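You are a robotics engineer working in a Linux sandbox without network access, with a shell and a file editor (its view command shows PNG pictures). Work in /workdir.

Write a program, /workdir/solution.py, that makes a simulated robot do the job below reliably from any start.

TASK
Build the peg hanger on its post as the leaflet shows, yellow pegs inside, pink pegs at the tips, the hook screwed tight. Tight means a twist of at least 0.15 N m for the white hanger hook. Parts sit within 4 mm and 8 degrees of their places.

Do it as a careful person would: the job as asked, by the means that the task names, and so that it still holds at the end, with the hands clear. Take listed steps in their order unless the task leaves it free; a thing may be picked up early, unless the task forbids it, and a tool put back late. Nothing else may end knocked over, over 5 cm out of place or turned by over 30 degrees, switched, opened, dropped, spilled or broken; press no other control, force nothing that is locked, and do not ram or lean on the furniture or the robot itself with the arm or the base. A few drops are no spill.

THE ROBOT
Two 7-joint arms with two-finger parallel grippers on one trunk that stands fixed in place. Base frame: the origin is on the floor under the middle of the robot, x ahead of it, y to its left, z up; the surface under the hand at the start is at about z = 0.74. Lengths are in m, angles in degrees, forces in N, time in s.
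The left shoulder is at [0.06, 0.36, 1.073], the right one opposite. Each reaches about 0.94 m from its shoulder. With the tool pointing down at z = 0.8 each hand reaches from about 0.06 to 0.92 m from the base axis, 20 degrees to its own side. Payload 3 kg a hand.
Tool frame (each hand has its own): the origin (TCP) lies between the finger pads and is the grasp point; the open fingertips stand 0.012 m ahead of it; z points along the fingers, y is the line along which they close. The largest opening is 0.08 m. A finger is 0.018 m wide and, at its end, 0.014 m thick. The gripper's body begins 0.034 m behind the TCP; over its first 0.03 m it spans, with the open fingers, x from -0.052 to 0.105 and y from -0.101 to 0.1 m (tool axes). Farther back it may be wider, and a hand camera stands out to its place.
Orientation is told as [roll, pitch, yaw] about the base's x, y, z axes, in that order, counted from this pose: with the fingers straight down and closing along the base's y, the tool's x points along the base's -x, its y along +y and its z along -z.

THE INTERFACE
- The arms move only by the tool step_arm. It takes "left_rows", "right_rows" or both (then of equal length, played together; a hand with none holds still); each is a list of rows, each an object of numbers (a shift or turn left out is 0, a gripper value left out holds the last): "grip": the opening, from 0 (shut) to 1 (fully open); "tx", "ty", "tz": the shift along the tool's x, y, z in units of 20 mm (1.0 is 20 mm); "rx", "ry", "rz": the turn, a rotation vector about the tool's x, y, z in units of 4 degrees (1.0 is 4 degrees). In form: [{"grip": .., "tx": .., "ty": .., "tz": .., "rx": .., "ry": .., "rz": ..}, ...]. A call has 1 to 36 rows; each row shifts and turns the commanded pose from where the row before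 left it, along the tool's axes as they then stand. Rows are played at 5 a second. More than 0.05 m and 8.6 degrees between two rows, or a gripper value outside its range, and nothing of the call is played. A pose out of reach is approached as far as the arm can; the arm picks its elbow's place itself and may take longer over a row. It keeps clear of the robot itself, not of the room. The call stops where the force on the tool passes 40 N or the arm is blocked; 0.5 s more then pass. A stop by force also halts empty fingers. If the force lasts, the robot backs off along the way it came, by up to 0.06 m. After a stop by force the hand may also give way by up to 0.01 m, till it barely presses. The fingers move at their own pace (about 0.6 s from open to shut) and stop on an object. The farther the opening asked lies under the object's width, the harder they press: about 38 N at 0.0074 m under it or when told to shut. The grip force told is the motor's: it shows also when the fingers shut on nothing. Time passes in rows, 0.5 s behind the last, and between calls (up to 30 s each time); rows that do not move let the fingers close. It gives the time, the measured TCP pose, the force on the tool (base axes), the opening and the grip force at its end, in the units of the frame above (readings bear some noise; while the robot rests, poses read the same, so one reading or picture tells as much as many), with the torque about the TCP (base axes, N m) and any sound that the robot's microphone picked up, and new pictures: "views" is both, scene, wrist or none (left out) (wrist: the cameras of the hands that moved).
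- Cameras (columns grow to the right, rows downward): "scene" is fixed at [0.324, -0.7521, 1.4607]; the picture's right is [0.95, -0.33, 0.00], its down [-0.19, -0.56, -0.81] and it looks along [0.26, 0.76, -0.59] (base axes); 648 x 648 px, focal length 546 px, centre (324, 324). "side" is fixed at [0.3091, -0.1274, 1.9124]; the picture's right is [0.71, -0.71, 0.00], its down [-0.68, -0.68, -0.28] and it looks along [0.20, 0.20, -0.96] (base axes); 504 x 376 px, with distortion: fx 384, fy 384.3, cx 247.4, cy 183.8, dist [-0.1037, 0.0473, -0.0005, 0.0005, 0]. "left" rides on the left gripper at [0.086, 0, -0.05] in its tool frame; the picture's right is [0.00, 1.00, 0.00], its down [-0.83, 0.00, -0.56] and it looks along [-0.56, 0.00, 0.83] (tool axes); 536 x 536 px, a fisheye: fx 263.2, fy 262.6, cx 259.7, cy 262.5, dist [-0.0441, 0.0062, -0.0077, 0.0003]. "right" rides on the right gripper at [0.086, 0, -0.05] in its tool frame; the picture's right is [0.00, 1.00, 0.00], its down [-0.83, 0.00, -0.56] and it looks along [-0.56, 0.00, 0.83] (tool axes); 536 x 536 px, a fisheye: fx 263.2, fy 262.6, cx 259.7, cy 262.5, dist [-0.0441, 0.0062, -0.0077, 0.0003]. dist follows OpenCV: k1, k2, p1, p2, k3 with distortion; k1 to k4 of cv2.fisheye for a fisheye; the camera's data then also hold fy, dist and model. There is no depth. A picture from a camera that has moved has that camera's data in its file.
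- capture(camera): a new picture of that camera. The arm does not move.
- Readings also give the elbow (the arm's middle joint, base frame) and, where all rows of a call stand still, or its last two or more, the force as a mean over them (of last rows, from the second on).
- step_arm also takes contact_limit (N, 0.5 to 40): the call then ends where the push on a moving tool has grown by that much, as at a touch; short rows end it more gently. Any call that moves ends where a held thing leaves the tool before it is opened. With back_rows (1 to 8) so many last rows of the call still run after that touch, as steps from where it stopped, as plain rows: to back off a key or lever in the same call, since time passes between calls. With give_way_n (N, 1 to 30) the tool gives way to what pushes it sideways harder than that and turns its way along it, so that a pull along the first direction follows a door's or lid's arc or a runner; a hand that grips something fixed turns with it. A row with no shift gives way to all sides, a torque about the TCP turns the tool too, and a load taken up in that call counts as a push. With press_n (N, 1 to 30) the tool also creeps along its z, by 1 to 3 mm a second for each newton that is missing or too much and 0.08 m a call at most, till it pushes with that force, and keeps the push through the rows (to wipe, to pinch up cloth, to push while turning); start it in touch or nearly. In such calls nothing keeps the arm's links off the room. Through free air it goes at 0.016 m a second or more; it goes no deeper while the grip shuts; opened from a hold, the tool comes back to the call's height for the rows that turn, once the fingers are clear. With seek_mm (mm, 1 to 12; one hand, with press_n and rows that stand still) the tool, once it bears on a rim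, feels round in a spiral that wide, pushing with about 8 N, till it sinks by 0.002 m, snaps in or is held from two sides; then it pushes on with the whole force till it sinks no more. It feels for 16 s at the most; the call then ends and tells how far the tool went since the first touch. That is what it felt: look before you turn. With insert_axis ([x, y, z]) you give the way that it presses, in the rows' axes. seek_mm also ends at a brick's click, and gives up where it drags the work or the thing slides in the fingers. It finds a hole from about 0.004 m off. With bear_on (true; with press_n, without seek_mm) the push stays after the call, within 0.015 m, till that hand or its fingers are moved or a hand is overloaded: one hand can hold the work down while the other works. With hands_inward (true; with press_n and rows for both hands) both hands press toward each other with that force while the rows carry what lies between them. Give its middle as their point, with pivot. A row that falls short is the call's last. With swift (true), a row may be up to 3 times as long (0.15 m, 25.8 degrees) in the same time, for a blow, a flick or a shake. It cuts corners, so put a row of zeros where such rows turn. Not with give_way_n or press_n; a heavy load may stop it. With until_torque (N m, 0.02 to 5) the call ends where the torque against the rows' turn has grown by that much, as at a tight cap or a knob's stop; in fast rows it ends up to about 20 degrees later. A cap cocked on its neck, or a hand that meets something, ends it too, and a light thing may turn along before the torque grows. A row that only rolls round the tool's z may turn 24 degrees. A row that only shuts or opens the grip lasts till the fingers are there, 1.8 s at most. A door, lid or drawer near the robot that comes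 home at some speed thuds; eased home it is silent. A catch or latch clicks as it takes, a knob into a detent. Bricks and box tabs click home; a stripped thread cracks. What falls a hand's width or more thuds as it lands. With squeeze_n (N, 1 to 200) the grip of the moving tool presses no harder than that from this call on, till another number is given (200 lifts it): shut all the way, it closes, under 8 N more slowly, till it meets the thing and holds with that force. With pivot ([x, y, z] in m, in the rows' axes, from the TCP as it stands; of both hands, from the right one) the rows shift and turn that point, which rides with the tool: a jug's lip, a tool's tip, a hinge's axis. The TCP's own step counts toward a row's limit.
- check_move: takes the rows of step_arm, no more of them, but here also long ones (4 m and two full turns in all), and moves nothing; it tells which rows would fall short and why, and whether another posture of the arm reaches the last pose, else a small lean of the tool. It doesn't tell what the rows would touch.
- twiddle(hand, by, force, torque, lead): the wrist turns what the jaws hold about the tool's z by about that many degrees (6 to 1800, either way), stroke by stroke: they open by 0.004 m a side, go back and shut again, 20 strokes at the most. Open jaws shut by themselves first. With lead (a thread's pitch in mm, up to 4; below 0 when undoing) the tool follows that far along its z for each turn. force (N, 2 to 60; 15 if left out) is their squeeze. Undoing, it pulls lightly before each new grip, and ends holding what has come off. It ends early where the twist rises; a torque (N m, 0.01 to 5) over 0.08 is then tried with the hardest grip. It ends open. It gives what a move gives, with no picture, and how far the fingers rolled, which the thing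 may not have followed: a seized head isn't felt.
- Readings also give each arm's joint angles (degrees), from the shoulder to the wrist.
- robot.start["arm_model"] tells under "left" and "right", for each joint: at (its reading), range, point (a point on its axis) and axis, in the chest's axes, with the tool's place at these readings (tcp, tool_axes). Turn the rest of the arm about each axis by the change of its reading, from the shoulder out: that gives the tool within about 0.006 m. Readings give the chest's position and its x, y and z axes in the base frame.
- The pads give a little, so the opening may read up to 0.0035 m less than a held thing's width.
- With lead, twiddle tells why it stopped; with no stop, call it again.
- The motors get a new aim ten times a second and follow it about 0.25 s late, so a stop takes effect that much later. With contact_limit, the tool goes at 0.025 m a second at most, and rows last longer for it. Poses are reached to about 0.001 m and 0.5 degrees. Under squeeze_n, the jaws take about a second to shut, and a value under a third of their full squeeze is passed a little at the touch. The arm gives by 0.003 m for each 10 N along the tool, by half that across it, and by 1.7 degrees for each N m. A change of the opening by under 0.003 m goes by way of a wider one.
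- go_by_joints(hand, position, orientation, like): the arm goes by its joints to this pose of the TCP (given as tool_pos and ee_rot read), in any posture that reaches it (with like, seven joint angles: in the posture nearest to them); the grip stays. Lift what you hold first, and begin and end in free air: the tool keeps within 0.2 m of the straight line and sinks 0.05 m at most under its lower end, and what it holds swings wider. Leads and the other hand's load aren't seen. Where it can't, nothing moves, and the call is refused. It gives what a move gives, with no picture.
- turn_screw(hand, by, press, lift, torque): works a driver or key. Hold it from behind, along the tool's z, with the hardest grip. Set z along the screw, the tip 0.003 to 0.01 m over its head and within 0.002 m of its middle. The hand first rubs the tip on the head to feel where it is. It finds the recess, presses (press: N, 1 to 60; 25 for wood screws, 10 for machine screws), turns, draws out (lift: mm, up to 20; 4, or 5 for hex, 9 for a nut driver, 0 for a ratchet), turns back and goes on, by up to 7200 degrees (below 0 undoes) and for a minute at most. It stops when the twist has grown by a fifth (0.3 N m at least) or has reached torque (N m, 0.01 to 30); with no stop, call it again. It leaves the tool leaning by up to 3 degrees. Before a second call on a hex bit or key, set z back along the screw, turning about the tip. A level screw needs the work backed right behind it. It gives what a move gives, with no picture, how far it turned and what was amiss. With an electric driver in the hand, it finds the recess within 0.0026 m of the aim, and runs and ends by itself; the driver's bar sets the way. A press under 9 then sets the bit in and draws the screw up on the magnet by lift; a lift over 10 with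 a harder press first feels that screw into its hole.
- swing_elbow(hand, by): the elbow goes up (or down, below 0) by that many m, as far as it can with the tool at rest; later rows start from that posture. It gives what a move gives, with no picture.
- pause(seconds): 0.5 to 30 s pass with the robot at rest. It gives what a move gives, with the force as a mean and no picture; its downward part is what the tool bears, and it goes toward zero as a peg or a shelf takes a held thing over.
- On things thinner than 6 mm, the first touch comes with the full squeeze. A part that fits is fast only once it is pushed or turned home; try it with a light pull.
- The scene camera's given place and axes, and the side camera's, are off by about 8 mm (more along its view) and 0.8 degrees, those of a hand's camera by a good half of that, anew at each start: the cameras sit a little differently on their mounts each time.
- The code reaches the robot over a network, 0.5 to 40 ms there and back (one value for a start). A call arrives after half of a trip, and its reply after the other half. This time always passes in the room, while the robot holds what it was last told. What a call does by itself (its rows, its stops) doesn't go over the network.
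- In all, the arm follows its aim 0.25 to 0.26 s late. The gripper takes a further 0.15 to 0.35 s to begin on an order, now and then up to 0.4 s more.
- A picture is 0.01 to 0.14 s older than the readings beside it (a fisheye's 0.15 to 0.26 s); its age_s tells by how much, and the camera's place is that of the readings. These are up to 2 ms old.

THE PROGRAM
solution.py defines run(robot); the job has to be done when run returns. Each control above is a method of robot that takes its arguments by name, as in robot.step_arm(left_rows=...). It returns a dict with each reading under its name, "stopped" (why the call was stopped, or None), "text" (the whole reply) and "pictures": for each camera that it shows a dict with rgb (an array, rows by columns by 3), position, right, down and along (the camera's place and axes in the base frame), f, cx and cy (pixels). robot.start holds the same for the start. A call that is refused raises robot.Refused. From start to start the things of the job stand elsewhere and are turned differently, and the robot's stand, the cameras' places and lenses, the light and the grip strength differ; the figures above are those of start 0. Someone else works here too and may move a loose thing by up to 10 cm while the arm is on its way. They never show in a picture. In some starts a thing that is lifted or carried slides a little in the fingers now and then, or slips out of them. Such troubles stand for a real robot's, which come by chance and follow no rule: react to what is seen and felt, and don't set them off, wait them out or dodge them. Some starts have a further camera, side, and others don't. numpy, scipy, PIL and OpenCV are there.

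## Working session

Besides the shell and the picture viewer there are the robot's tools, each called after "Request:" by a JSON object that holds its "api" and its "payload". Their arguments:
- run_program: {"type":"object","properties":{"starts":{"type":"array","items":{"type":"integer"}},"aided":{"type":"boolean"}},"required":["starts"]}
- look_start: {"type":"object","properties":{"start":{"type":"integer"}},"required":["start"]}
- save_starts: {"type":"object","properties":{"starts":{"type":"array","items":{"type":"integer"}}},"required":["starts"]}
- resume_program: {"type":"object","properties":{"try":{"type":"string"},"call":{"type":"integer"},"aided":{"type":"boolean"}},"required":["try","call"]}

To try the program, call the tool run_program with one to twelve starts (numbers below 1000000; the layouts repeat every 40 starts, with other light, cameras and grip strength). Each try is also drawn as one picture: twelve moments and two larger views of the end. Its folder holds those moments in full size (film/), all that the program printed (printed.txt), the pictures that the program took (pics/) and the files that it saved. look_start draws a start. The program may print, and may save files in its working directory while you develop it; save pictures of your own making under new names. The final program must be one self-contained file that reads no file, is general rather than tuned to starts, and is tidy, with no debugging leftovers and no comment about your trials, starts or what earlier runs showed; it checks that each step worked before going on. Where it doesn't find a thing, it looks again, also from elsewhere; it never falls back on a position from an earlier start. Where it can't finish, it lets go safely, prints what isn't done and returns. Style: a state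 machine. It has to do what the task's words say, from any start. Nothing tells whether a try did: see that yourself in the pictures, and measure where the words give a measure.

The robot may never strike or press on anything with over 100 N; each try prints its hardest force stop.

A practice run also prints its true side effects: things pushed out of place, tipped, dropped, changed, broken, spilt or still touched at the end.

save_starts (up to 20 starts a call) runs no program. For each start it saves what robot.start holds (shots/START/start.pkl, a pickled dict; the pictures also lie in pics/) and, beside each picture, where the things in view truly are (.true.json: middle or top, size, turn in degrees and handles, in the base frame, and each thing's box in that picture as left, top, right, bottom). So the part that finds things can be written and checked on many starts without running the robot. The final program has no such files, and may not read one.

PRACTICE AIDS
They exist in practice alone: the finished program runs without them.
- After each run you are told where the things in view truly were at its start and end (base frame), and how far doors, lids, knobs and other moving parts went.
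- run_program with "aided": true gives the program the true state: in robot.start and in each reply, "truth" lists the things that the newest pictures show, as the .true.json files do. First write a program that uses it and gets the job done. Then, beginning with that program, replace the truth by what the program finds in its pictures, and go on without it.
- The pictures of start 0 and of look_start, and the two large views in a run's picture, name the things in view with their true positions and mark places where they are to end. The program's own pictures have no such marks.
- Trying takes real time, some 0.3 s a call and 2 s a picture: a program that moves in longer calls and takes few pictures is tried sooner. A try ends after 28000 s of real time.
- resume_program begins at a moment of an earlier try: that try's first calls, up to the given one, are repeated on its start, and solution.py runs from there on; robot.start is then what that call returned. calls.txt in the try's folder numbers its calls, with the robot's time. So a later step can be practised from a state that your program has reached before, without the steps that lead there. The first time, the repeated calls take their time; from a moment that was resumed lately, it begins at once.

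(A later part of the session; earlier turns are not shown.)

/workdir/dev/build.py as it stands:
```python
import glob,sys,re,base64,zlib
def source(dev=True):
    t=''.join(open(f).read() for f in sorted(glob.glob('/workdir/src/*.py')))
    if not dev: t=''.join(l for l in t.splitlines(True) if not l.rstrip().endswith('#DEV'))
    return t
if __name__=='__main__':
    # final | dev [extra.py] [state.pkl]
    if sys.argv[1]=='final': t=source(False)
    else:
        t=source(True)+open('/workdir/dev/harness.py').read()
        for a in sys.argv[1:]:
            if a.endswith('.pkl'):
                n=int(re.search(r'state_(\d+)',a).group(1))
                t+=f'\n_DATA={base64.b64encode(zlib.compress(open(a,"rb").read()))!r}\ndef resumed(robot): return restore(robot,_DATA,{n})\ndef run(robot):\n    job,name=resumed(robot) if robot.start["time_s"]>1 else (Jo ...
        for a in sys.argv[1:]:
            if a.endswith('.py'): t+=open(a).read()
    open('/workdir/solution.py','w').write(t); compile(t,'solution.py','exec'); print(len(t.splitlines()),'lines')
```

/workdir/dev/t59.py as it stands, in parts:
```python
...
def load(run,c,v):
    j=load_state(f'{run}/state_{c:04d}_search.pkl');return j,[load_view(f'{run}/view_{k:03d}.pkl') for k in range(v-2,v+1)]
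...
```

```bash
cd /workdir; sed -n 280,310p src/50_plan.py; sed -n 1,250p src/55_model.py
```

```text
    Offers are (cost, hand, part) and goals are (cost, seat, pose of the part).
    """
    options = []
    for (price, hand, part), grasp in itertools.product(offers, grasps):
        taking = price + grasp.cost + hand.strain(part.pose @ grasp.tool)
        if taking < np.inf:
            options += [Move(taking + cost + hand.strain(goal @ grasp.tool), hand, part, grasp, seat, goal)
                        for cost, seat, goal in goals if seat.parent is None or lean_of(grasp.tool @ DOWN) < 62]
    spaces = {part: Space(walls, [thing for thing in things if thing is not part]) for _, _, part in offers}
    known, best = {}, None

    def crowding(move, pose):
        tool = pose @ move.grasp.tool
        key = move.hand, tool.tobytes()
        if key not in known:
            known[key] = spaces[move.part].crowding(move.hand, tool, move.grasp.width + SPARE_OPENING, pose)
            known[key] += shunning(tool, shunned)
        return known[key]

    for move in sorted(options, key=lambda move: move.cost):
        bound = np.inf if best is None else best.cost
        if move.cost >= bound:
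            break
        cost = move.cost + crowding(move, move.part.pose)
        if cost < bound:
            cost += crowding(move, raised(move.goal, min(move.grasp.drop, move.seat.depth)))
            best = move._replace(cost=cost) if cost < bound else best
    return best


# ---------------------------------------------------------------- what is where

STEPS = {HUB: 1, ARM: 6, HOOK: 1, PEGS["yellow"]: 6, PEGS["pink"]: 6}
HOOK_LOOSE, HOOK_TIGHT = 47.2, 38.0
ON_HANGER = (0.7, 1, 0.5, 0.3, 0.5, 1.5)
SEATED = (1, 1, 1.5, 1, 2, 2)
STUCK = (1, 1, 3, 2, 4, 2)
ON_SPIGOT = (0.3, 0.3, 0.3, 0.2, 0.2, 1.5)
LYING = (3, 3, 0.4, 0, 0, 3)
OVERTURNED = shift(z=20.9 * MM) @ turn(y=5.2) @ turn(x=180)
LEVELS = TABLE, TABLE + RACK_TOP * MM, TABLE + 105.4 * MM
ASLANT = 55
UNDER_HANGER = 0.21
LIFT = 0.06
PLACES = np.mgrid[0.43:0.76:0.04, -0.15:0.41:0.04].reshape(2, -1).T


class Seat:
    """A place on a parent. A part is engaged over the last stretch of its way down, the depth."""

    def __init__(self, parent, place, depth):
        self.parent, self.place, self.depth = parent, place, depth * MM

    @property
    def pose(self):
        return self.place if self.parent is None else self.parent.pose @ self.place

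    def poses(self, shape):
        """The poses in which a part fits."""
        if self.parent is None:
            return [self.place]
        upright = shift(*spot(self.pose)) @ turn(z=yaw_of(self.pose))
        return [upright @ turn(z=yaw) for yaw in range(0, 360, 30 if shape is HOOK else shape.period)]

    def holds(self, part):
        """Whether a part is all the way in."""
        relative = inverse(self.pose) @ part.pose
        return norm(spot(relative)[:2]) < 3 * MM and spot(relative)[2] < 3 * MM and lean_of(relative) < 6


class Bench:
    """The room, the post, the rack, the parts and their seats, as far as they are known.

    While the hanger is lifted off the post, it counts as one thing (aloft) and its parts keep their poses.
    """

    def __init__(self):
        self.walls, self.post, self.rack, self.aloft = np.array([2.0, 2.0]), None, None, None
        self.leaflets, self.parts, self.holes, self.ghosts = [], [], [], []
        self.seats = {shape: [] for shape in STEPS}

    def things(self, *but):
        everything = self.post, self.rack, self.aloft, *self.leaflets, *self.parts
        but = [*but, *self.hanger()] if self.aloft else but
        return [thing for thing in everything if thing is not None and thing not in but]

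    def space(self, *but):
        return Space(self.walls, self.things(*but))

    def around(self, part):
        """The things that may hide some of a part."""
        return [thing for thing in self.things(part) if norm(thing.middle - part.middle) < 0.2]

    def built(self, shape):
        return [part for part in self.parts if part.shape is shape and part.seat in self.seats[shape]]

    def hanger(self):
        return [part for shape in STEPS for part in self.built(shape)]

    def hanger_as_one(self):
        shape, pose = Shape("hanger", ARM.colour), self.built(HUB)[0].pose
        for part in self.hanger():
            shape.add(part.shape, inverse(pose) @ part.pose)
        return Part(shape, pose)

    def loose(self, shape):
        return [part for part in self.parts if part.shape is shape and part.seat not in self.seats[shape]]

    def vacant(self, seats):
        return [seat for seat in seats if all(part.seat is not seat for part in self.parts)]

    def spare_holes(self, shape):
        return self.vacant(self.holes) if shape in PEGS.values() else []

    def next_shape(self):
        return next((shape for shape, count in STEPS.items() if len(self.built(shape)) < count), None)

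    def set_post(self, pose):
        self.post = Part(POST, pose)
        self.seats[HUB] = [Seat(self.post, shift(z=77.6 * MM) @ turn(z=30), SPIGOT_HEIGHT)]

    def set_rack(self, pose):
        self.rack = Part(RACK, pose)
        self.holes = [Seat(self.rack, hole, PEG_DEPTH) for hole in HOLES]

    def put(self, part, seat):
        """Notes where a part sits, and the seats that it offers once it is built in."""
        part.seat = seat
        for seats in self.seats.values():
            seats[:] = [other for other in seats if other.parent is not part]
        if part in self.built(HUB):
            self.seats[ARM] = [Seat(part, turn(z=yaw) @ shift(36 * MM, 0, 18 * MM), 18) for yaw in range(0, 360, 60)]
            self.seats[HOOK] = [Seat(part, shift(z=HOOK_LOOSE * MM), 2.5)]
        if part in self.built(ARM):
            for colour, x in SLOTS.items():
                self.seats[PEGS[colour]].append(Seat(part, shift(x * MM, 0, 9.8 * MM), PEG_DEPTH))

    def move(self, part, pose):
        """Gives a part a new pose; what sits in it goes along."""
        for other in self.parts:
            if other.seat is not None and other.seat.parent is part:
                self.move(other, pose @ inverse(part.pose) @ other.pose)
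        part.pose = pose

    def refit(self, part, views, spreads, least=SURE):
        """Corrects a part's pose from the views; returns whether they show it."""
        axes = shift(*spot(part.pose)) @ turn(z=yaw_of(part.pose))
        pose, match = fit(part.shape, part.pose, views, spreads, COARSE, self.around(part), axes, 3)
        log("  refit", part.shape.name, say(pose), "moved", np.round(np.multiply(apart(pose, part.pose), [1000, 1]), 1), "match", round(match, 2))  #DEV
        if match > least:
            self.move(part, pose)
        return match > least

    def tell_side_up(self, arm, view):
        """An arm on its back looks much like an upright one; gives it the pose that matches better."""
        fits = [fit(ARM, pose, [view], LYING, COARSE, self.around(arm), shift(*spot(pose)), 1)
                for pose in (arm.pose, arm.pose @ OVERTURNED)]
        log("  side up", [round(match, 2) for _, match in fits])  #DEV
        if fits[1][1] > max(fits[0][1] + 0.04, SURE):
            arm.pose = fits[1][0]

    def rack_top(self):
        return rack_top_shape(tuple(not self.vacant([hole]) for hole in self.holes))

    def refit_rack(self, view):
        others = [thing for thing in self.around(self.rack) if thing.seat not in self.holes]
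        pose, match = fit(self.rack_top(), self.rack.pose, [view], (3, 3, 0.3, 0, 0, 2), COARSE, others, rounds=3)
        log("  rack", say(pose), "moved", np.round(np.multiply(apart(pose, self.rack.pose), [1000, 1]), 1), "match", round(match, 2))  #DEV
        if match > 0.4:
            self.move(self.rack, pose)
        return match > 0.4

    def follow_hanger(self, view):
        """Notes how the hanger has turned in its play; returns by how much its tips stand turned counterclockwise."""
        hub, arms = self.built(HUB)[0], self.built(ARM)
        sight = spot(view.camera) - spot(hub.pose)
        if sight[2] < 0.07 or norm(sight[:2]) > 0.3:
            return 0.0
        if not arms:
            self.refit(hub, [view], ON_SPIGOT)
            return 0.0
        face = stacked(np.concatenate([oblong(4, 14, x) for x in (30, 42, 78, 90, 118)]), [9.8]) * MM
        points = carried(inverse(hub.pose), np.concatenate([carried(arm.pose, face) for arm in arms]))
        poses = [hub.pose @ turn(z=yaw) for yaw in np.arange(-9, 9.1, 0.5)]
        scores = [view.likeness("blue", view.project(carried(pose, points))[None]).sum() for pose in poses]
        before, tips = hub.pose, []
        self.move(hub, poses[gaussian_filter1d(scores, 1.5).argmax()])
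        for arm in arms:
            pegs = [peg for peg in self.built(PEGS["pink"]) if peg.seat.parent is arm]
            if pegs and self.refit(pegs[0], [view], (2, 2, 0.5, 0.5, 0.5, 2), 0.6):
                tips.append(spot(pegs[0].pose))
            elif not pegs and self.refit(arm, [view], ON_HANGER, 0.6):
                tips.append(carried(arm.pose, [SLOTS["pink"] * MM, 0, 0]))
        if not tips:
            self.move(hub, before)
            return 0.0
        twists = wrapped(bearing(carried(inverse(self.seats[HUB][0].pose), tips).T), 60)
        log("  twist", np.round(twists, 1))  #DEV
        return twists.mean()

    def follow_arm(self, arm, seat, view):
        """Notes how the hub has turned while an arm was put on."""
        twist = yaw_of(inverse(seat.pose) @ arm.pose)
        if 1.5 < abs(twist) < 10:
            self.move(seat.parent, seat.parent.pose @ turn(z=twist))
        self.refit(seat.parent, [view], ON_SPIGOT)

    def thread_left(self):
        """How far the hook still stands above the arms (mm)."""
        return (spot(self.built(HOOK)[0].pose) - spot(self.built(HUB)[0].pose))[2] / MM - HOOK_TIGHT

    def measure_room(self, left, right):
        """Finds the walls and the leaflets in the two hands' views from their lookouts."""
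        self.walls = np.array([find_wall(right[-1], 0, np.arange(0.8, 1.3, 0.002), np.arange(-0.4, -0.08, 0.01)),
                               find_wall(left[-1], 1, np.arange(0.3, 0.8, 0.002), np.arange(0.5, 0.9, 0.01))])
        found = find_leaflet(left + right, -0.1, 0.3), find_leaflet(right, -0.9, -0.5)
        self.leaflets = [Part(LEAFLET, pose) for pose, _ in found]
        log("room", self.walls, [(say(pose), round(match, 2)) for pose, match in found])  #DEV

    def missing(self):
        """How many parts of each shape are not accounted for."""
        counts = {shape: count - sum(part.shape is shape for part in self.parts) for shape, count in STEPS.items()}
        return {shape: count for shape, count in counts.items() if count > 0}

    def forget(self, part):
        """Strikes off a part that is not where it was thought to be, and what was thought to sit in it."""
        for other in [other for other in self.parts if other.seat is not None and other.seat.parent is part]:
            self.forget(other)
        self.put(part, None)
        self.parts.remove(part)

    def take_stock(self, views, place=None):
        """Adds what the views show of the rack and the missing parts: upright, or near a place in any pose."""
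        low, high = (0.3, -0.5), np.minimum(self.walls - 0.02, 1.05)
        if self.rack is None:
            full = rack_top_shape((True,) * len(HOLES))
            found = [item for view in views for item in search(view, full, low, high, self.things())]
            if found:
                self.set_rack(max(found, key=first)[1])
        if self.built(HUB):
            self.follow_hanger(views[-1])
        for hole in self.vacant(self.holes):
            shape = self.shows_peg(hole, views)
            if shape in self.missing() and place is None:
                self.parts.append(Part(shape, hole.pose, hole))
            elif shape in self.missing():
                self.read_seat(shape, hole, views)
        for shape in self.missing():
            for seat in self.vacant(self.seats[shape]):
                self.read_seat(shape, seat, views)
        for shape, count in self.missing().items():
            if place is not None:
                self.admit(shape, search_around(views, shape, place, self.things(), LEVELS))
            elif shape not in PEGS.values():
                self.admit(shape, [item for view in views
                                   for item in search(view, shape, low, high, self.things(), most=count)])

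    def shows_peg(self, seat, views):
        """The kind of peg whose head the views show over a hole or a slot, if any."""
        top = carried(seat.pose, stacked(np.r_[oblong(17, 11), oblong(17, 0), oblong(0, 11)], [9.6]) * MM)
        blinds = self.built(HOOK) + self.built(ARM)
        for view in sorted(views, key=lambda view: norm(spot(view.camera) - spot(seat.pose))):
            if view.shows(top).all() and not any(part.hides(top, spot(view.camera), 0.0).any() for part in blinds):
                pixels = view.project(top)[None]
                shares = {colour: view.likeness(colour, pixels).mean() for colour in PEGS}
                colour = max(shares, key=shares.get)
                return PEGS[colour] if shares[colour] > -0.4 else None
        return None

    def read_seat(self, shape, seat, views):
        """Notes a part that is found to sit in its seat, or to be stuck on its way in."""
        part = Part(shape, seat.pose)
        others = self.around(part)
        fits = [fit(shape, raised(pose, rise), views, STUCK if rise else SEATED, COARSE[1:], others)
                for pose in seat.poses(shape)[:6] for rise in np.arange(0, min(seat.depth, 0.015), 0.005)]
        part.pose, match = max(fits, key=lambda item: item[1] + 0.03 * seat.holds(Part(shape, item[0])))
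        log("  read seat", shape.name, round(match, 2), say(inverse(seat.pose) @ part.pose))  #DEV
        if match > SURE + 0.1 and self.lacks(part):
```

```bash
cd /workdir; sed -n 1,290p src/60_job.py
```

```text
# ---------------------------------------------------------------- the job

PARKS = {"left": shift(0.30, 0.36, 1.15) @ DOWN, "right": shift(0.30, -0.40, 1.15) @ DOWN}
LOOKOUTS = ((0.5, 0.28, 1.12), (0.66, 0.28, 1.1), (0.5, -0.2, 1.12), (0.66, -0.2, 1.1))
CORNERS = ((0.5, 0.35), (0.8, 0.35), (0.5, 0.05), (0.8, 0.05), (0.5, -0.25), (0.8, -0.25))
HEADINGS = (0, 80, -80)
HOVER = 0.045
TIGHT = 0.35
RING_OPENING = 0.07
IN_HAND = (0.5, 0.4, 2.5, 0.7, 1.4, 1.5)
SLID = (2, 0.4, 6, 0.7, 8, 2)
IN_RACK = (0.6, 0.6, 0.3, 0, 0, 1.4)
LEANING = (3, 3, 2, 4, 4, 4)
OFFSETS = (0, 0, 1, -1, 2, -2, 3, -3, 0.5, -0.5, 1.5, -1.5)
PATIENCE = 12


class Job:
    """Each state is a method that returns the next state; a setback leads to recover."""

    def __init__(self, robot):
        self.rig, self.bench = Rig(robot), Bench()
        self.hands = [Hand(self.rig, side) for side in PARKS]
        self.hand, self.planner = self.hands[0], Planner(self.bench, self.hands)
        self.views, self.places, self.uncalibrated = [], [], self.hands[::-1]
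        self.move, self.rehanging, self.tight, self.towed, self.tries = None, None, False, False, 0
        self.setbacks, self.progress, self.arms_checked = 0, 0, False

    def run(self, state):
        while state is not None:
            checkpoint(self, state)  #DEV
            try:
                state = state()
            except MISHAPS as setback:
                print(f"Setback: {setback}.")
                log("SETBACK", state.__name__, setback, "" if isinstance(setback, Setback) else "EXCEPTION " + __import__("traceback").format_exc())  #DEV
                self.setbacks += 1
                state = self.recover if self.setbacks <= PATIENCE else self.give_up

    # ------------------------------------------------------------ getting about

    def use(self, hand):
        """Makes a hand the working one and parks the other, if that is empty."""
        for other in self.planner.hands:
            if other is not hand and other.active:
                self.hand = other
                self.travel(PARKS[other.side])
            other.active = other is hand
        self.hand = hand

    def travel(self, goal, opening=None):
        self.hand.travel(self.bench.space(self.hand.load), goal, opening)

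    def look_at(self, place, height, heading=0, tilt=0):
        """A view from as nearly over a place as the hand can get."""
        hand, space = self.hand, self.bench.space()
        ray = unit(np.subtract(place[:2], hand.shoulder[:2]))
        attitude = turn(z=bearing(ray) + hand.sign * heading) @ DOWN @ turn(y=tilt)
        for back in np.arange(0.04, 0.4, 0.01):
            tool = shift(*place[:2] - back * ray, height + max(0.0, back - 0.2)) @ attitude
            if hand.strain(tool) < np.inf and space.travel_gap(hand, tool, hand.width) > 0.015:
                self.travel(tool)
                return hand.look()
        raise Setback("there is no room to look from")

    def lose(self, part):
        """Strikes a part off, to be looked for around its last place."""
        self.bench.forget(part)
        self.places = [part.middle[:2]] + sorted(CORNERS, key=lambda corner: norm(corner - part.middle[:2]))[:3]

    # ------------------------------------------------------------ finding things

    def survey(self):
        """Finds the walls, the leaflets and the post."""
        self.views = []
        for x, y, z in LOOKOUTS:
            self.use(self.hands[y < 0])
            self.travel(shift(x, y, z + 0.01 * self.setbacks) @ DOWN, FULL_OPENING)
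            self.views.append(self.hand.look())
        self.bench.measure_room(self.views[:2], self.views[2:])
        found = [item for view in self.views for item in search(view, POST, (0.4, -0.3), (0.95, 0.45))]
        if not found:
            raise Setback("the post is not in sight")
        self.bench.set_post(max(found, key=first)[1])
        return self.calibrate

    def calibrate(self):
        """Learns how a hand's camera sits, from views of the post."""
        post = self.bench.post
        self.use(self.uncalibrated[0])
        views = [self.look_at(spot(post.pose), *stance)
                 for stance in ((0.96, 80), (0.92, 0, 15), (0.97, 0, -15), (0.93, -80), (0.94, -170))]
        pose, match = calibrate(self.hand, post.pose, views + [view for view in self.views if view.hand is self.hand])
        if match < SURE - 0.1:
            self.bench.post = None
            raise Setback("the views of the post do not agree")
        post.pose = max((pose, pose @ turn(z=90)), key=lambda pose: fit(SPIGOT, pose, views, [0.3] * 6, FINE)[1])
        del self.uncalibrated[0]
        if self.uncalibrated:
            return self.calibrate
        self.bench.take_stock(self.views)
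        self.places = list(CORNERS)
        return self.search

    def search(self):
        """Looks for missing parts around one place after another."""
        if not (self.bench.missing() and self.places):
            return self.choose
        place = np.array(self.places.pop(0))
        if place[1] * self.hand.sign < -0.2 and not self.bench.aloft:
            self.use(self.hands[int(place[1] < 0)])
        views = [self.look_at(place, 1.0, heading) for heading in HEADINGS]
        self.bench.take_stock(views, place)
        return self.search

    # ------------------------------------------------------------ moving a part

    def choose(self):
        shape, self.move = self.bench.next_shape(), None
        if self.bench.built(HOOK) and not self.tight:
            return self.reach_hook
        if shape is None:
            return self.inspect
        if shape is HOOK and not (self.arms_checked or self.bench.aloft):
            return self.check_arms
        if self.bench.aloft:
            self.move = self.planner.clearing(shape) if self.setbacks <= PATIENCE else None
            if self.move is None:
                return self.rehang
        elif not self.bench.loose(shape):
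            self.places = [np.add(corner, 0.01 * self.setbacks - 0.03) for corner in CORNERS]
            self.setbacks += PATIENCE // 2
            raise Setback(f"no {shape.name} is in sight")
        elif shape in PEGS.values() and self.bench.rack is not None and not self.towed:
            self.move = self.planner.tow()
        self.move = self.move or self.planner.next_move(shape)
        if self.move is None or self.setbacks > PATIENCE:
            print(f"There is no way to bring the next {shape.name}.")
            return self.give_up
        if isinstance(self.move, Drag):
            return self.drag
        log("move", self.move.hand.side, self.move.part.shape.name, say(self.move.part.pose), "->", say(self.move.goal), "cost", round(self.move.cost, 1), "grasp", say(self.move.grasp.tool))  #DEV
        return self.approach

    def approach(self):
        """Hovers over the part and sees whether it lies where it was seen."""
        hand, part, grasp = self.move[1:4]
        self.use(hand)
        expected = part.pose
        self.travel(backed(expected @ grasp.tool, expected, HOVER), grasp.width + SPARE_OPENING)
        view, racked = hand.look(), part.seat in self.bench.holes
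        rack_gone = racked and not self.bench.refit_rack(view)
        if part.shape is ARM:
            self.bench.tell_side_up(part, view)
        if not any(self.bench.refit(part, [view], spreads) for spreads in ([IN_RACK] if racked else [LYING, LEANING])):
            if rack_gone and not self.bench.find_rack(self.look_at(self.bench.rack.middle, 1.05)):
                raise Setback("the rack is not where it was")
            if apart(expected, part.pose)[0] > 5 * MM:
                return self.choose
            self.bench.ghosts.append(part)
            self.lose(part)
            raise Setback(f"the {part.shape.name} is not where it was")
        distance, angle = apart(expected, part.pose)
        if distance > 5 * MM or angle > 5:
            return self.choose
        if part in self.bench.hanger():
            return self.hoist
        return self.grasp if self.move.tow is None else self.tow

    def grasp(self):
        hand, part, grasp = self.move[1:4]
        self.take(part, grasp)
        if hand.feel(raised(hand.aim, self.bench.engagement(part) + 0.012), 5 * MM, 6):
            hand.slide(part.pose @ grasp.tool, (0, 0, 0), [1], 4)
            self.let_go(grasp.width + SPARE_OPENING)
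            raise Setback(f"the {part.shape.name} does not come free")
        self.bench.put(part, None)
        return self.carry

    def take(self, part, grasp):
        hand, tool = self.hand, part.pose @ grasp.tool
        hand.go(hand.corrected(backed(tool, part.pose, 0.8 * HOVER), (0, 0, 0)))
        if hand.feel(hand.corrected(backed(tool, part.pose, 2 * MM), (0, 0, 0)), 5 * MM, 4):
            raise Setback(f"the fingers touched something beside the {part.shape.name}")
        hand.settle(tool, tolerance=0.5 * MM)
        hand.grip(0.0)
        log("  grip", hand.width, (hand.force - hand.tare).round(1))  #DEV
        if not -3.5 * MM < hand.width - grasp.width < 2 * MM:
            hand.grip(grasp.width + SPARE_OPENING)
            raise Setback(f"the fingers missed the {part.shape.name}")
        hand.load, hand.hold = part, inverse(grasp.tool)

    def carry(self):
        hand, seat, goal = self.hand, self.move.seat, self.move.goal
        self.travel(raised(goal @ inverse(hand.hold), seat.depth + 0.018))
        self.tries = 0
        return self.insert

    def see_load(self):
        """Looks how the load sits in the fingers; returns the view."""
        hand, part = self.move[1:3]
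        view = hand.look()
        pose, match = fit(part.shape, part.pose, [view], IN_HAND, COARSE, (), plumbed(hand.pose), 4)
        if match < SURE + 0.1:
            slid = fit(part.shape, part.pose, [view], SLID, COARSE, (), plumbed(hand.pose), 5)
            pose, match = slid if slid[1] > max(match + 0.07, SURE + 0.08) else (pose, match)
        log("  hold", np.round(np.r_[spot(inverse(hand.pose) @ pose @ inverse(hand.hold)) / MM, rotation_of(inverse(hand.pose) @ pose @ inverse(hand.hold))], 1), round(match, 2))  #DEV
        if match > SURE - 0.1 and (not self.tries or apart(pose, part.pose)[0] > 1.5 * MM):
            part.pose, hand.hold = pose, inverse(hand.pose) @ pose
        elif match <= SURE - 0.1 and self.tries > 2:
            raise Setback(f"the {part.shape.name} sits badly in the fingers")
        return view

    def sight(self):
        """Looks at the load and its seat; returns the tool's pose with the load seated."""
        hand, part, _, seat, goal = self.move[1:6]
        view = self.see_load()
        if seat in self.bench.holes:
            self.bench.refit_rack(view)
        elif seat.parent in self.bench.built(ARM) and not self.bench.refit(seat.parent, [view], ON_HANGER):
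            self.bench.follow_hanger(view)
        return min(seat.poses(part.shape), key=lambda pose: apart(pose, goal)[1]) @ inverse(hand.hold)

    def has_swung(self):
        """An arm that is held far from its socket may turn in the fingers instead of sliding onto its tab."""
        hand, part, _, seat = self.move[1:5]
        if part.shape is not ARM or seat.parent is None or norm(spot(hand.hold)) < 0.06:
            return False
        self.see_load()
        return (spot(part.pose) - spot(seat.pose))[2] > 4 * MM

    def insert(self):
        """Lowers the load into its seat. After a miss it rises and aims anew, later a little to either side."""
        hand, part, grasp, seat = self.move[1:5]
        target, entry = self.sight(), seat.depth / MM
        target = shift(*unit(np.cross(target[:3, 1], [0, 0, 1])) * OFFSETS[self.tries] * MM) @ target
        foot, enough = carried(hand.hold, part.shape.foot), 5 if seat.parent is None else 2

        def height():
            return (carried(hand.pose, foot) - carried(target, foot))[2] / MM

        if not hand.slide(target, foot, [entry + 8], 4):
            hand.settle(raised(target, (entry + 2.5) * MM), foot)
            if part.shape in PEGS.values() and seat.parent is not None:
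                enough = entry - 12
                if not hand.slide(target, foot, [entry - 5], 3) and hand.push()[2] < 0.7:
                    last = 1.5 + grasp.drop / MM
                    if hand.slide(target, foot, [*np.arange(entry - 15, last + 8, -10), last], 3):
                        hand.ease_off(enough - height())
            else:
                hand.slide(target, foot, [entry - 5, 3, -1] if entry > 8 else [-1], 3)
                log("  lowered to", round(height(), 1))  #DEV
                if height() > enough and seat.parent is not None:
                    hand.seek()
        log("  inserted to", round(height(), 1))  #DEV
        if height() < enough and not self.has_swung():
            return self.release
        hand.go(raised(hand.aim, (entry + 18 - height()) * MM), stride=4 * MM)
        self.tries += 1
        if self.tries == len(OFFSETS):
            raise Setback(f"the {part.shape.name} does not go in")
        return self.insert

    def let_go(self, opening):
        hand = self.hand
        pose = hand.unload().pose
        hand.grip(opening)
        hand.go(backed(hand.aim, pose, HOVER), stride=0.015)

    def release(self):
        """Lets go and sees whether the part has stayed in its seat."""
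        hand, part, grasp, seat = self.move[1:5]
        self.let_go(grasp.width + SPARE_OPENING)
        if part is self.bench.aloft:
            return self.find_hanger
        part.pose = raised(part.pose, (spot(seat.pose) - spot(part.pose))[2])
        if seat.parent is None:
            if tipped(part):
                self.lose(part)
            return self.search
        view = self.look_at(spot(seat.pose), 0.97) if lean_of(hand.pose @ DOWN) > 25 else hand.look()
        if seat.parent in self.bench.built(ARM):
            self.bench.follow_hanger(view)
        seen = self.bench.refit(part, [view], SEATED, SURE + 0.05)
        if seen and part.shape is ARM:
            self.bench.follow_arm(part, seat, view)
        log("  seated", say(inverse(seat.pose) @ part.pose))  #DEV
        if not (seen and seat.holds(part)):
```

```bash
cd /workdir; sed -n 290,560p src/60_job.py
```

```text
        if not (seen and seat.holds(part)):
            self.lose(part)
            raise Setback(f"the {part.shape.name} is not in its seat")
        self.bench.put(part, seat)
        if len(self.bench.hanger()) > self.progress:
            self.progress, self.setbacks = len(self.bench.hanger()), 0
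        return self.search

    # ------------------------------------------------------------ making room

    def drag(self):
        """Pulls a part that cannot be gripped along the table, then looks where it has got to."""
        (hand, part, tool, step), self.move = self.move, None
        self.setbacks += 0.5
        log("drag", hand.side, say(part.pose), "tool", say(tool), step.round(3))  #DEV
        self.use(hand)
        self.planner.shunned.append(tool)
        self.travel(backed(tool, EYE, HOVER), 0.0)
        expected = part.middle
        if not self.bench.refit(part, [hand.look()], LYING, 0.4):
            self.lose(part)
            raise Setback(f"the {part.shape.name} is not where it was")
        tool = shift(*(part.middle - expected)[:2]) @ tool
        if hand.feel(hand.corrected(backed(tool, EYE, 3 * MM), (0, 0, 0)), 5 * MM, 4):
            raise Setback(f"the fingers touched something beside the {part.shape.name}")
        hand.feel(raised(hand.aim, -8 * MM), MM, 3)
        hand.rub(step)
        log("  dragged", say(hand.pose), hand.force - hand.tare)  #DEV
        hand.go(backed(raised(hand.aim, 4 * MM), EYE, HOVER), stride=0.015)
        part.pose = shift(*step) @ part.pose
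        self.lose(part)
        return self.search

    def hoist(self):
        """Lifts the hanger off the post and holds it aside, so that the other hand gets under it."""
        hand, handle, grasp = self.move[1:4]
        self.setbacks += 2
        self.take(handle, grasp)
        hanger = self.bench.aloft = self.bench.hanger_as_one()
        hand.load, hand.hold = hanger, hand.hold @ inverse(handle.pose) @ hanger.pose
        seat = Seat(self.bench.post, inverse(self.bench.post.pose) @ hanger.pose, SPIGOT_HEIGHT)
        self.rehanging = Move(0.0, hand, hanger, grasp._replace(tool=inverse(hand.hold)), seat, hanger.pose)
        if hand.feel(raised(hand.aim, LIFT), 5 * MM, 12):
            raise Setback("the hanger does not come off the post")
        ray, aside = spot(hand.aim) - hand.shoulder, spot(PARKS[hand.side]) + [0.12, 0, 0]
        aside[1] = min(aside[1], self.bench.walls[1] - 0.2)
        self.travel(shift(*aside) @ turn(z=-bearing(ray)) @ shift(*-spot(hand.aim)) @ hand.aim)
        hanger.pose = hand.pose @ hand.hold
        self.use(self.planner.hands[0])
        return self.choose

    def rehang(self):
        with contextlib.suppress(Setback):
            self.use(self.rehanging.hand)
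        self.hand, self.move = self.rehanging.hand, self.rehanging
        return self.carry

    def find_hanger(self):
        """Sees whether the hanger, once out of the fingers, sits on the post."""
        hub, seat, self.bench.aloft = self.bench.built(HUB)[0], self.bench.seats[HUB][0], None
        view = self.look_at(spot(seat.pose), 1.03)
        self.bench.follow_hanger(view)
        hanger = self.bench.hanger_as_one()
        pose, match = fit(hanger.shape, hanger.pose, [view], SEATED)
        log("  hanger", say(inverse(seat.pose) @ pose), round(match, 2))  #DEV
        if match < SURE - 0.1 or not seat.holds(Part(HUB, pose)):
            self.bench.forget(hub)
            print("The hanger has come off its post.")
            return self.give_up
        return self.search

    def tow(self):
        """Pulls the rack away from the post, with one of its pegs for a handle."""
        hand, part, grasp = self.move[1:4]
        step, before = self.move.tow, spot(part.pose)
        self.take(part, grasp)
        self.towed = True
        hand.feel(shift(*step[:2]) @ hand.aim, 2.5 * MM, 15)
        log("  towed", say(hand.pose), hand.force - hand.tare)  #DEV
        hand.go(shift(*-MM * unit(step[:2])) @ hand.pose)
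        step = spot(hand.pose @ hand.hold) - before
        self.let_go(grasp.width + SPARE_OPENING)
        self.bench.move(self.bench.rack, shift(*step[:2]) @ self.bench.rack.pose)
        part.pose = part.seat.pose
        self.bench.find_rack(self.look_at(self.bench.rack.middle, 1.0))
        return self.choose

    # ------------------------------------------------------------ screwing the hook

    def overlook(self):
        """Two views of the hanger from above, and by how much it stands turned."""
        views = [self.look_at(spot(self.bench.post.pose), 1.03, heading) for heading in (60, -100)]
        return views, np.mean([self.bench.follow_hanger(view) for view in views])

    def check_arms(self):
        """Sees that every arm is home, before the hook locks them."""
        views, _ = self.overlook()
        for arm in self.bench.built(ARM):
            if not (self.bench.refit(arm, views, SEATED) and arm.seat.holds(arm)):
                self.lose(arm)
                raise Setback("an arm has left its tab")
        self.arms_checked = True
        return self.choose

    def ring_grasp(self, hand):
        """The upright grasp of the hook that leaves the most room to turn it clockwise."""
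        pose = self.bench.built(HOOK)[0].pose
        upright = shift(*spot(pose)) @ turn(z=yaw_of(pose))
        tools = [upright @ grasp.tool for grasp in grasps_of(HOOK) if grasp.cost == 0]
        return min(tools, key=lambda tool: abs(hand.wrist(tool)[1] - ROLL_LIMIT + 100))

    def reach_hook(self):
        self.use(min(self.hands, key=lambda hand: hand.strain(raised(self.ring_grasp(hand), HOVER))))
        self.travel(raised(self.ring_grasp(self.hand), HOVER), RING_OPENING)
        self.hand.rest()
        self.hand.tare = self.hand.force
        if self.hand.feel(raised(self.hand.aim, -HOVER), 5 * MM, 4):
            raise Setback("the fingers touched something beside the hook")
        self.tries = 0
        return self.grip_hook

    def grip_hook(self):
        hand, hook = self.hand, self.bench.built(HOOK)[0]
        if not self.bench.refit(hook, [hand.look()], (1, 1, 1.5, 1, 1, 3), 0.4):
            if not self.tight:
                self.lose(hook)
            raise Setback("the hook is not seen where it was")
        hand.settle(self.ring_grasp(hand), tolerance=0.4 * MM)
        hand.grip(0.0)
        if not 6 * MM < hand.width < 11 * MM:
            hand.grip(RING_OPENING)
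            raise Setback("the fingers missed the hook")
        hand.load, hand.hold = hook, inverse(hand.pose) @ hook.pose
        return self.centre if self.tight else self.stroke

    def stroke(self):
        """Turns the hook as far as the wrist goes, or until it is tight."""
        hand, left = self.hand, self.bench.thread_left()
        angle = min(180, hand.wrist(hand.pose)[1] + ROLL_LIMIT - 15)
        self.tries += 1
        log("  stroke", round(left, 1), round(angle))  #DEV
        if self.tries > 14:
            raise Setback("the hook does not screw down")
        if hand.roll(angle, 15 if left > 2.5 else 5, press_n=3, until_torque=0.2):
            if left > 4:
                hand.roll(-min(90, ROLL_LIMIT - hand.wrist(hand.pose)[1]), 10, press_n=2)
                raise Setback("the hook binds on its thread")
            for _ in range(8):
                hand.roll(1.5, 1.5)
                log("    torque", hand.reading("ft_torque"))  #DEV
                if hand.reading("ft_torque")[2] > TIGHT:
                    self.tight = True
                    hand.roll(-5, 2.5)
                    return self.centre
        hand.unload()
        hand.aim = hand.pose
        hand.grip(RING_OPENING)
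        hand.roll(hand.wrist(hand.aim)[1] - hand.wrist(self.ring_grasp(hand))[1], 23)
        return self.grip_hook

    def centre(self):
        """Turns the hanger by its hook to the middle of its play."""
        hand = self.hand
        for _ in range(4):
            view = hand.look()
            hook = hand.load.pose
            twist = self.bench.follow_hanger(view)
            hand.load.pose = hook
            if abs(twist) < 0.3:
                break
            hand.roll(twist, 2)
        self.let_go(RING_OPENING)
        return self.choose

    # ------------------------------------------------------------ ending

    def inspect(self):
        """Looks the hanger over: every peg in its slot, and the arms over their places."""
        views, twist = self.overlook()
        for peg in [part for shape in PEGS.values() for part in self.bench.built(shape)]:
            if not (self.bench.shows_peg(peg.seat, views) is peg.shape
                    or self.bench.refit(peg, views, SEATED, SURE + 0.1) and peg.seat.holds(peg)):
                self.lose(peg)
                raise Setback(f"a {peg.shape.name} has left its slot")
        if abs(twist) > 0.6 and self.setbacks < PATIENCE:
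            self.setbacks += PATIENCE // 3
            return self.reach_hook
        self.park()
        print("The hanger is built.")
        return None

    def park(self):
        for hand in self.hands:
            self.hand = hand
            with contextlib.suppress(*MISHAPS):
                if hand.active:
                    self.travel(PARKS[hand.side])

    def recover(self):
        """Gets the hand free and empty, and takes the job up again."""
        hand, move, self.move, self.arms_checked = self.hand, self.move, None, False
        hand.aim = hand.pose
        if hand.load is not None and hand.load is self.bench.aloft:
            if not hand.has_dropped:
                return self.rehang
            self.let_go(RING_OPENING)
            return self.find_hanger
        if hand.has_dropped:
            self.lose(hand.unload())
            hand.grip(0.03)
        elif move is not None and move.part in self.bench.parts:
            self.planner.shunned.append((move.goal if hand.load else move.part.pose) @ move.grasp.tool)
        if hand.load is not None and hand.load.seat is not None:
            self.let_go(RING_OPENING)
        self.rise()
        if hand.load is not None:
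            self.move = self.planner.way_out(hand, self.bench.spare_holes(hand.load.shape))
            return self.carry if self.move else self.give_up
        if self.bench.post is None:
            return self.survey
        return self.calibrate if self.uncalibrated else self.search

    def rise(self):
        """Backs straight up out of a tight spot."""
        hand = self.hand
        space = self.bench.space(hand.load)
        for _ in range(4):
            above = raised(hand.aim, 0.015)
            if space.travel_gap(hand, hand.aim, hand.width) > 0.012 or hand.feel(above, 5 * MM, 6):
                break

    def give_up(self):
        """Sets down what is held, takes the hands away and tells what is not done."""
        hand = self.hand
        hand.aim = hand.pose
        unseated = hand.load is not None and hand.load.seat is None
        with contextlib.suppress(*MISHAPS):
            self.rise()
            move = unseated and self.planner.way_out(hand, [])
            if move:
                self.travel(raised(move.goal @ move.grasp.tool, 0.02))
        with contextlib.suppress(*MISHAPS):
            if unseated:
                hand.feel(raised(hand.aim, TABLE - hand.load.shape.bottom(hand.pose @ hand.hold)), 5 * MM, 3)
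        with contextlib.suppress(*MISHAPS):
            if hand.load is not None:
                self.let_go(min(hand.width + SPARE_OPENING, FULL_OPENING))
        if self.bench.aloft and self.rehanging.hand.load:
            return self.rehang
        if self.bench.aloft:
            self.bench.forget(self.bench.built(HUB)[0])
        self.park()
        undone = [f"{count - len(self.bench.built(shape))} x {shape.name} not placed"
                  for shape, count in STEPS.items() if len(self.bench.built(shape)) < count]
        print("Not done:", ", ".join(undone + ["hook not screwed tight"] * (not self.tight)) or "the last check")
        return None


def run(robot):
    job = Job(robot)
    job.run(job.survey)
```

```bash
cd /workdir; cat runs/038_start29/printed.txt | head -40; ls runs/038_start29 runs/038_start29/pics | tail -30; tail -60 runs/038_start29/calls.txt | cut -c1-200 | head -40; cat dev/lib.py | head -80
```

```text
Setback: the fingers touched something beside the hook.
Setback: the fingers touched something beside the hook.
Setback: the fingers touched something beside the hook.
Setback: the fingers touched something beside the hook.
Setback: the fingers touched something beside the hook.
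Setback: the fingers missed the hook.
Setback: the fingers touched something beside the hook.
Setback: the fingers touched something beside the hook.
Setback: the fingers touched something beside the hook.
Setback: the fingers missed the hook.
Setback: the fingers missed the hook.
Setback: the fingers touched something beside the hook.
Setback: the fingers touched something beside the hook.
Not done: 1 x hook not placed, 6 x yellow peg not placed, 6 x pink peg not placed, hook not screwed tight
432_right.json
432_right.png
435_right.json
435_right.png
439_right.json
439_right.png
449_right.json
449_right.png
452_right.json
452_right.png
455_right.json
455_right.png
470_right.json
470_right.png
473_right.json
473_right.png
476_right.json
476_right.png
491_right.json
491_right.png
494_right.json
494_right.png
497_right.json
497_right.png
504_right.json
504_right.png
508_right.json
508_right.png
516_right.json
516_right.png
414 696.9 s step_arm
415 697.6 s step_arm
416 698.4 s step_arm
417 699.7 s step_arm
418 701.0 s step_arm
419 702.2 s step_arm
420 703.3 s step_arm
421 704.5 s step_arm
422 708.4 s step_arm
423 709.4 s pause
424 709.4 s capture
425 714.5 s step_arm
426 715.6 s pause
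427 715.6 s capture
428 723.8 s step_arm
429 724.9 s pause
430 724.9 s capture
431 726.6 s step_arm
432 728.5 s step_arm
433 729.3 s step_arm
434 730.0 s step_arm
435 730.7 s step_arm
436 731.5 s step_arm
437 732.8 s step_arm
438 734.1 s step_arm
439 735.3 s step_arm
440 736.4 s step_arm
441 737.5 s step_arm
442 741.0 s step_arm
443 742.0 s pause
444 742.0 s capture
445 747.2 s step_arm
446 748.2 s pause
447 748.2 s capture
448 756.0 s step_arm
449 757.1 s pause
450 757.1 s capture
451 758.3 s step_arm
452 760.2 s step_arm
453 761.2 s pause
import sys,pickle,glob,json,time,types
sys.path.insert(0,'/workdir/dev')
import build
for _f in sorted(glob.glob('/workdir/src/*.py')): exec(compile(open(_f).read(),_f,'exec'))
def rpy_pose(p,rpy):
    T=shift(*p);T[:3,:3]=Rotation.from_euler('xyz',rpy,degrees=True).as_matrix();return T@DOWN
def fake(pic,read,h,mount=None,wood=None):
    hand=types.SimpleNamespace(pose=rpy_pose(read[h+'_tool_pos'],read[h+'_ee_rot']),width=read[h+'_gripper_width'],mount=MOUNT if mount is None else mount,wood=wood,side=h)
    return View(pic,hand)
def start_views(k):
    s=pickle.load(open(f'/workdir/shots/{k}/start.pkl','rb'))
    return {h:fake(s['pictures'][h],s,h) for h in('left','right')}
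def truth(k):
    out={}
    for f in glob.glob(f'/workdir/shots/{k}/pics/*.true.json'):
        for t in json.load(open(f))['things']: out[(t['name'],tuple(t['centre']))]=t
    return list(out.values())
def true_part(t):
    T=shift(*t['centre'])@turn(z=t['yaw']);n=t['name']
    if 'hub' in n: return Part(HUB,T@shift(z=-.025))
    if 'arm' in n: return Part(ARM,T@shift(-.0558,0,-.01))
    return Part(PEGS[n.split()[0]],T@shift(z=.0245))
def old_views(run):
    p=pickle.load(open('/workdir/dev/p0.pkl','rb'));out=[]
    for f in sorted(glob.glob(run+'/shot_*.pkl')):
        d=pickle.load(open(f,'rb'));h=d['cam']
        v=fake(d,d['read'],h,nudged(MOUNT,[p[h[0]+k] for k in 'xyzabc']));v.name=d['name'];out.append(v)
    return out
def overlay(view,shape,pose,size=440,pad=14,others=(),text=''):
    eye=carried(inverse(pose),spot(view.camera));P,T=shape.outline(eye);W=carried(pose,P)
    ok=~shape.hides(P,eye,-.15*MM)&view.shows(W)
    for o in others: ok&=~o.hides(W,spot(view.camera),0.)
    allp=view.project(W);uv=allp[ok];b=uv if len(uv) else allp
    c=(b.min(0)+b.max(0))/2;r=(b.max(0)-b.min(0)).max()/2+pad;k=size/2/r
    A=np.array([[-k,0,size/2+k*c[0]],[0,-k,size/2+k*c[1]]]);im=cv2.warpAffine(view.image[:,:,::-1].astype(np.uint8),A,(size,size),flags=cv2.INTER_CUBIC)
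    for q in uv: cv2.circle(im,tuple(int(v) for v in (A[:,:2]@q+A[:,2])*16),18,(0,0,255) if shape.colour!='pink' else (0,255,0),-1,cv2.LINE_AA,4)
    cv2.putText(im,text,(4,16),0,.5,(0,0,0),3);cv2.putText(im,text,(4,16),0,.5,(0,255,0),1)
    return im
def grid(ims,n,f='/workdir/dev/a.png'):
    ims=list(ims)
    while len(ims)%n: ims.append(0*ims[0])
    cv2.imwrite(f,np.vstack([np.hstack(ims[i:i+n]) for i in range(0,len(ims),n)]))
def say(T): return f'{(spot(T)*1000).round(1)} {Rotation.from_matrix(T[:3,:3]).as_euler("ZYX",degrees=True).round(1)}'
def load_view(f,mount=None):
    d=pickle.load(open(f,'rb'));d['rgb']=cv2.imdecode(d['png'],1)
    hand=types.SimpleNamespace(pose=d['tool'],width=d['width'],mount=d['mount'] if mount is None else mount,wood=d['wood'],side=d['side'])
    return View(d,hand)
def run_views(run): return [load_view(f) for f in sorted(glob.glob(run+'/view_*.pkl'))]
def plot(x,ys,ylim,title='',size=(220,200),marks=()):
    im=np.full((size[1],size[0],3),255,np.uint8);X=lambda v:(v-x[0])/(x[-1]-x[0])*size[0];Y=lambda v:(ylim[1]-v)/(ylim[1]-ylim[0])*size[1]
    cv2.line(im,(0,int(Y(0))),(size[0],int(Y(0))),(200,200,200));cv2.rectangle(im,(0,0),(size[0]-1,size[1]-1),(150,150,150))
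    for m in marks: cv2.line(im,(int(X(m)),0),(int(X(m)),size[1]),(0,200,0))
    for y,c in zip(ys,((0,0,0),(0,0,255),(255,0,0),(0,160,0))):
        ok=np.isfinite(y);cv2.polylines(im,[np.int32(np.c_[X(np.asarray(x)),Y(np.asarray(y))][ok]*16)],False,c,1,cv2.LINE_AA,4)
    cv2.putText(im,title,(3,14),0,.45,(0,0,0),1);return im

LOG=[]
def log(*a): LOG.append(a)
def load_state(f):
    import io
    shapes={s.name:s for s in (POST,HUB,ARM,HOOK,RACK,LEAFLET,*PEGS.values())}
    class U(pickle.Unpickler):
        def persistent_load(self,p): return {'shape':shapes.get(p[1]),'rig':None,'view':None,'eye':EYE,'class':globals().get(p[1])}[p[0]]
    j=U(open(f,'rb')).load()[0];j.bench.__dict__.setdefault('aloft',None);j.planner.both_hands=j.hands;return j
def state_at(run,call):
    return load_state(max(f for f in glob.glob(run+'/state_*.pkl') if int(f.split('state_')[1][:4])<=call))
def checkpoint(*a): pass
```

```bash
cd /workdir; ls runs/038_start29/pics | grep png | tr '\n' ' '; python - <<'E'
import json,glob,cv2,numpy as np
fs=sorted(glob.glob('runs/038_start29/pics/*.png'))[-24:]
ims=[]
for f in fs:
    j=json.load(open(f.replace('.png','.json')))
    print(f[-14:],np.round(np.array(j['position'])*1000),np.round(j['along'],2))
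for f in fs[-20::3][:6]:
    im=cv2.imread(f)[::-1,::-1].copy();cv2.putText(im,f[-14:],(4,16),0,.6,(0,255,0),2);ims.append(im)
cv2.imwrite('dev/a.png',np.vstack([np.hstack(ims[:3]),np.hstack(ims[3:6])]))
E
```

```text
000_left.png 000_right.png 000_scene.png 000_side.png 004_left.png 008_left.png 013_right.png 016_right.png 020_right.png 024_right.png 027_right.png 031_right.png 037_right.png 042_left.png 046_left.png 049_left.png 053_left.png 060_left.png 064_left.png 074_left.png 092_right.png 101_right.png 115_right.png 119_right.png 131_right.png 141_right.png 146_right.png 151_left.png 168_left.png 185_left.png 188_left.png 197_left.png 209_left.png 212_left.png 224_left.png 237_left.png 240_left.png 249_left.png 263_left.png 267_left.png 278_left.png 291_left.png 295_left.png 298_left.png 303_right.png 312_right.png 315_right.png 324_right.png 333_right.png 337_right.png 340_right.png 347_right.png 351_right.png 354_right.png 363_right.png 367_right.png 370_right.png 380_right.png 384_right.png 387_right.png 400_right.png 404_right.png 407_right.png 416_right.png 420_right.png 423_right.png 432_right.png 435_right.png 439_right.png 449_right.png 452_right.png 455_right.png 470_right.png 473_right.png 476_right.png 491_right.png 494_right.png 497_right.png 504_right.png 508_right.png 516_right.png /380_right.png [ 648.   70. 1081.] [ 0.49 -0.28 -0.83]
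/384_right.png [ 780.  -38. 1081.] [-0.37  0.43 -0.83]
/387_right.png [ 795. -417.  874.] [ 0.5   0.64 -0.58]
/400_right.png [ 649.   70. 1080.] [ 0.49 -0.27 -0.83]
/404_right.png [ 781.  -38. 1080.] [-0.36  0.43 -0.83]
/407_right.png [ 897. -377.  950.] [-0.19  0.15 -0.97]
/416_right.png [ 650.   70. 1083.] [ 0.49 -0.27 -0.83]
/420_right.png [ 781.  -38. 1082.] [-0.37  0.43 -0.83]
/423_right.png [ 770. -279.  893.] [ 0.65 -0.49 -0.59]
/432_right.png [ 650.   70. 1081.] [ 0.49 -0.27 -0.83]
/435_right.png [ 782.  -38. 1081.] [-0.37  0.43 -0.83]
/439_right.png [ 872. -356.  966.] [ 0.08 -0.06 -1.  ]
/449_right.png [ 651.   70. 1082.] [ 0.49 -0.27 -0.83]
/452_right.png [ 780.  -38. 1082.] [-0.37  0.43 -0.83]
/455_right.png [ 794. -420.  874.] [ 0.52  0.63 -0.58]
/470_right.png [ 652.   72. 1080.] [ 0.49 -0.28 -0.83]
/473_right.png [ 782.  -38. 1082.] [-0.36  0.43 -0.83]
/476_right.png [ 791. -419.  839.] [ 0.63  0.73 -0.27]
/491_right.png [ 651.   70. 1078.] [ 0.49 -0.28 -0.82]
/494_right.png [ 782.  -38. 1080.] [-0.36  0.43 -0.83]
/497_right.png [ 897. -382.  952.] [-0.19  0.16 -0.97]
/504_right.png [ 648.   71. 1078.] [ 0.49 -0.27 -0.83]
/508_right.png [ 780.  -37. 1079.] [-0.36  0.43 -0.83]
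/516_right.png [ 775. -276.  891.] [ 0.62 -0.52 -0.58]
```

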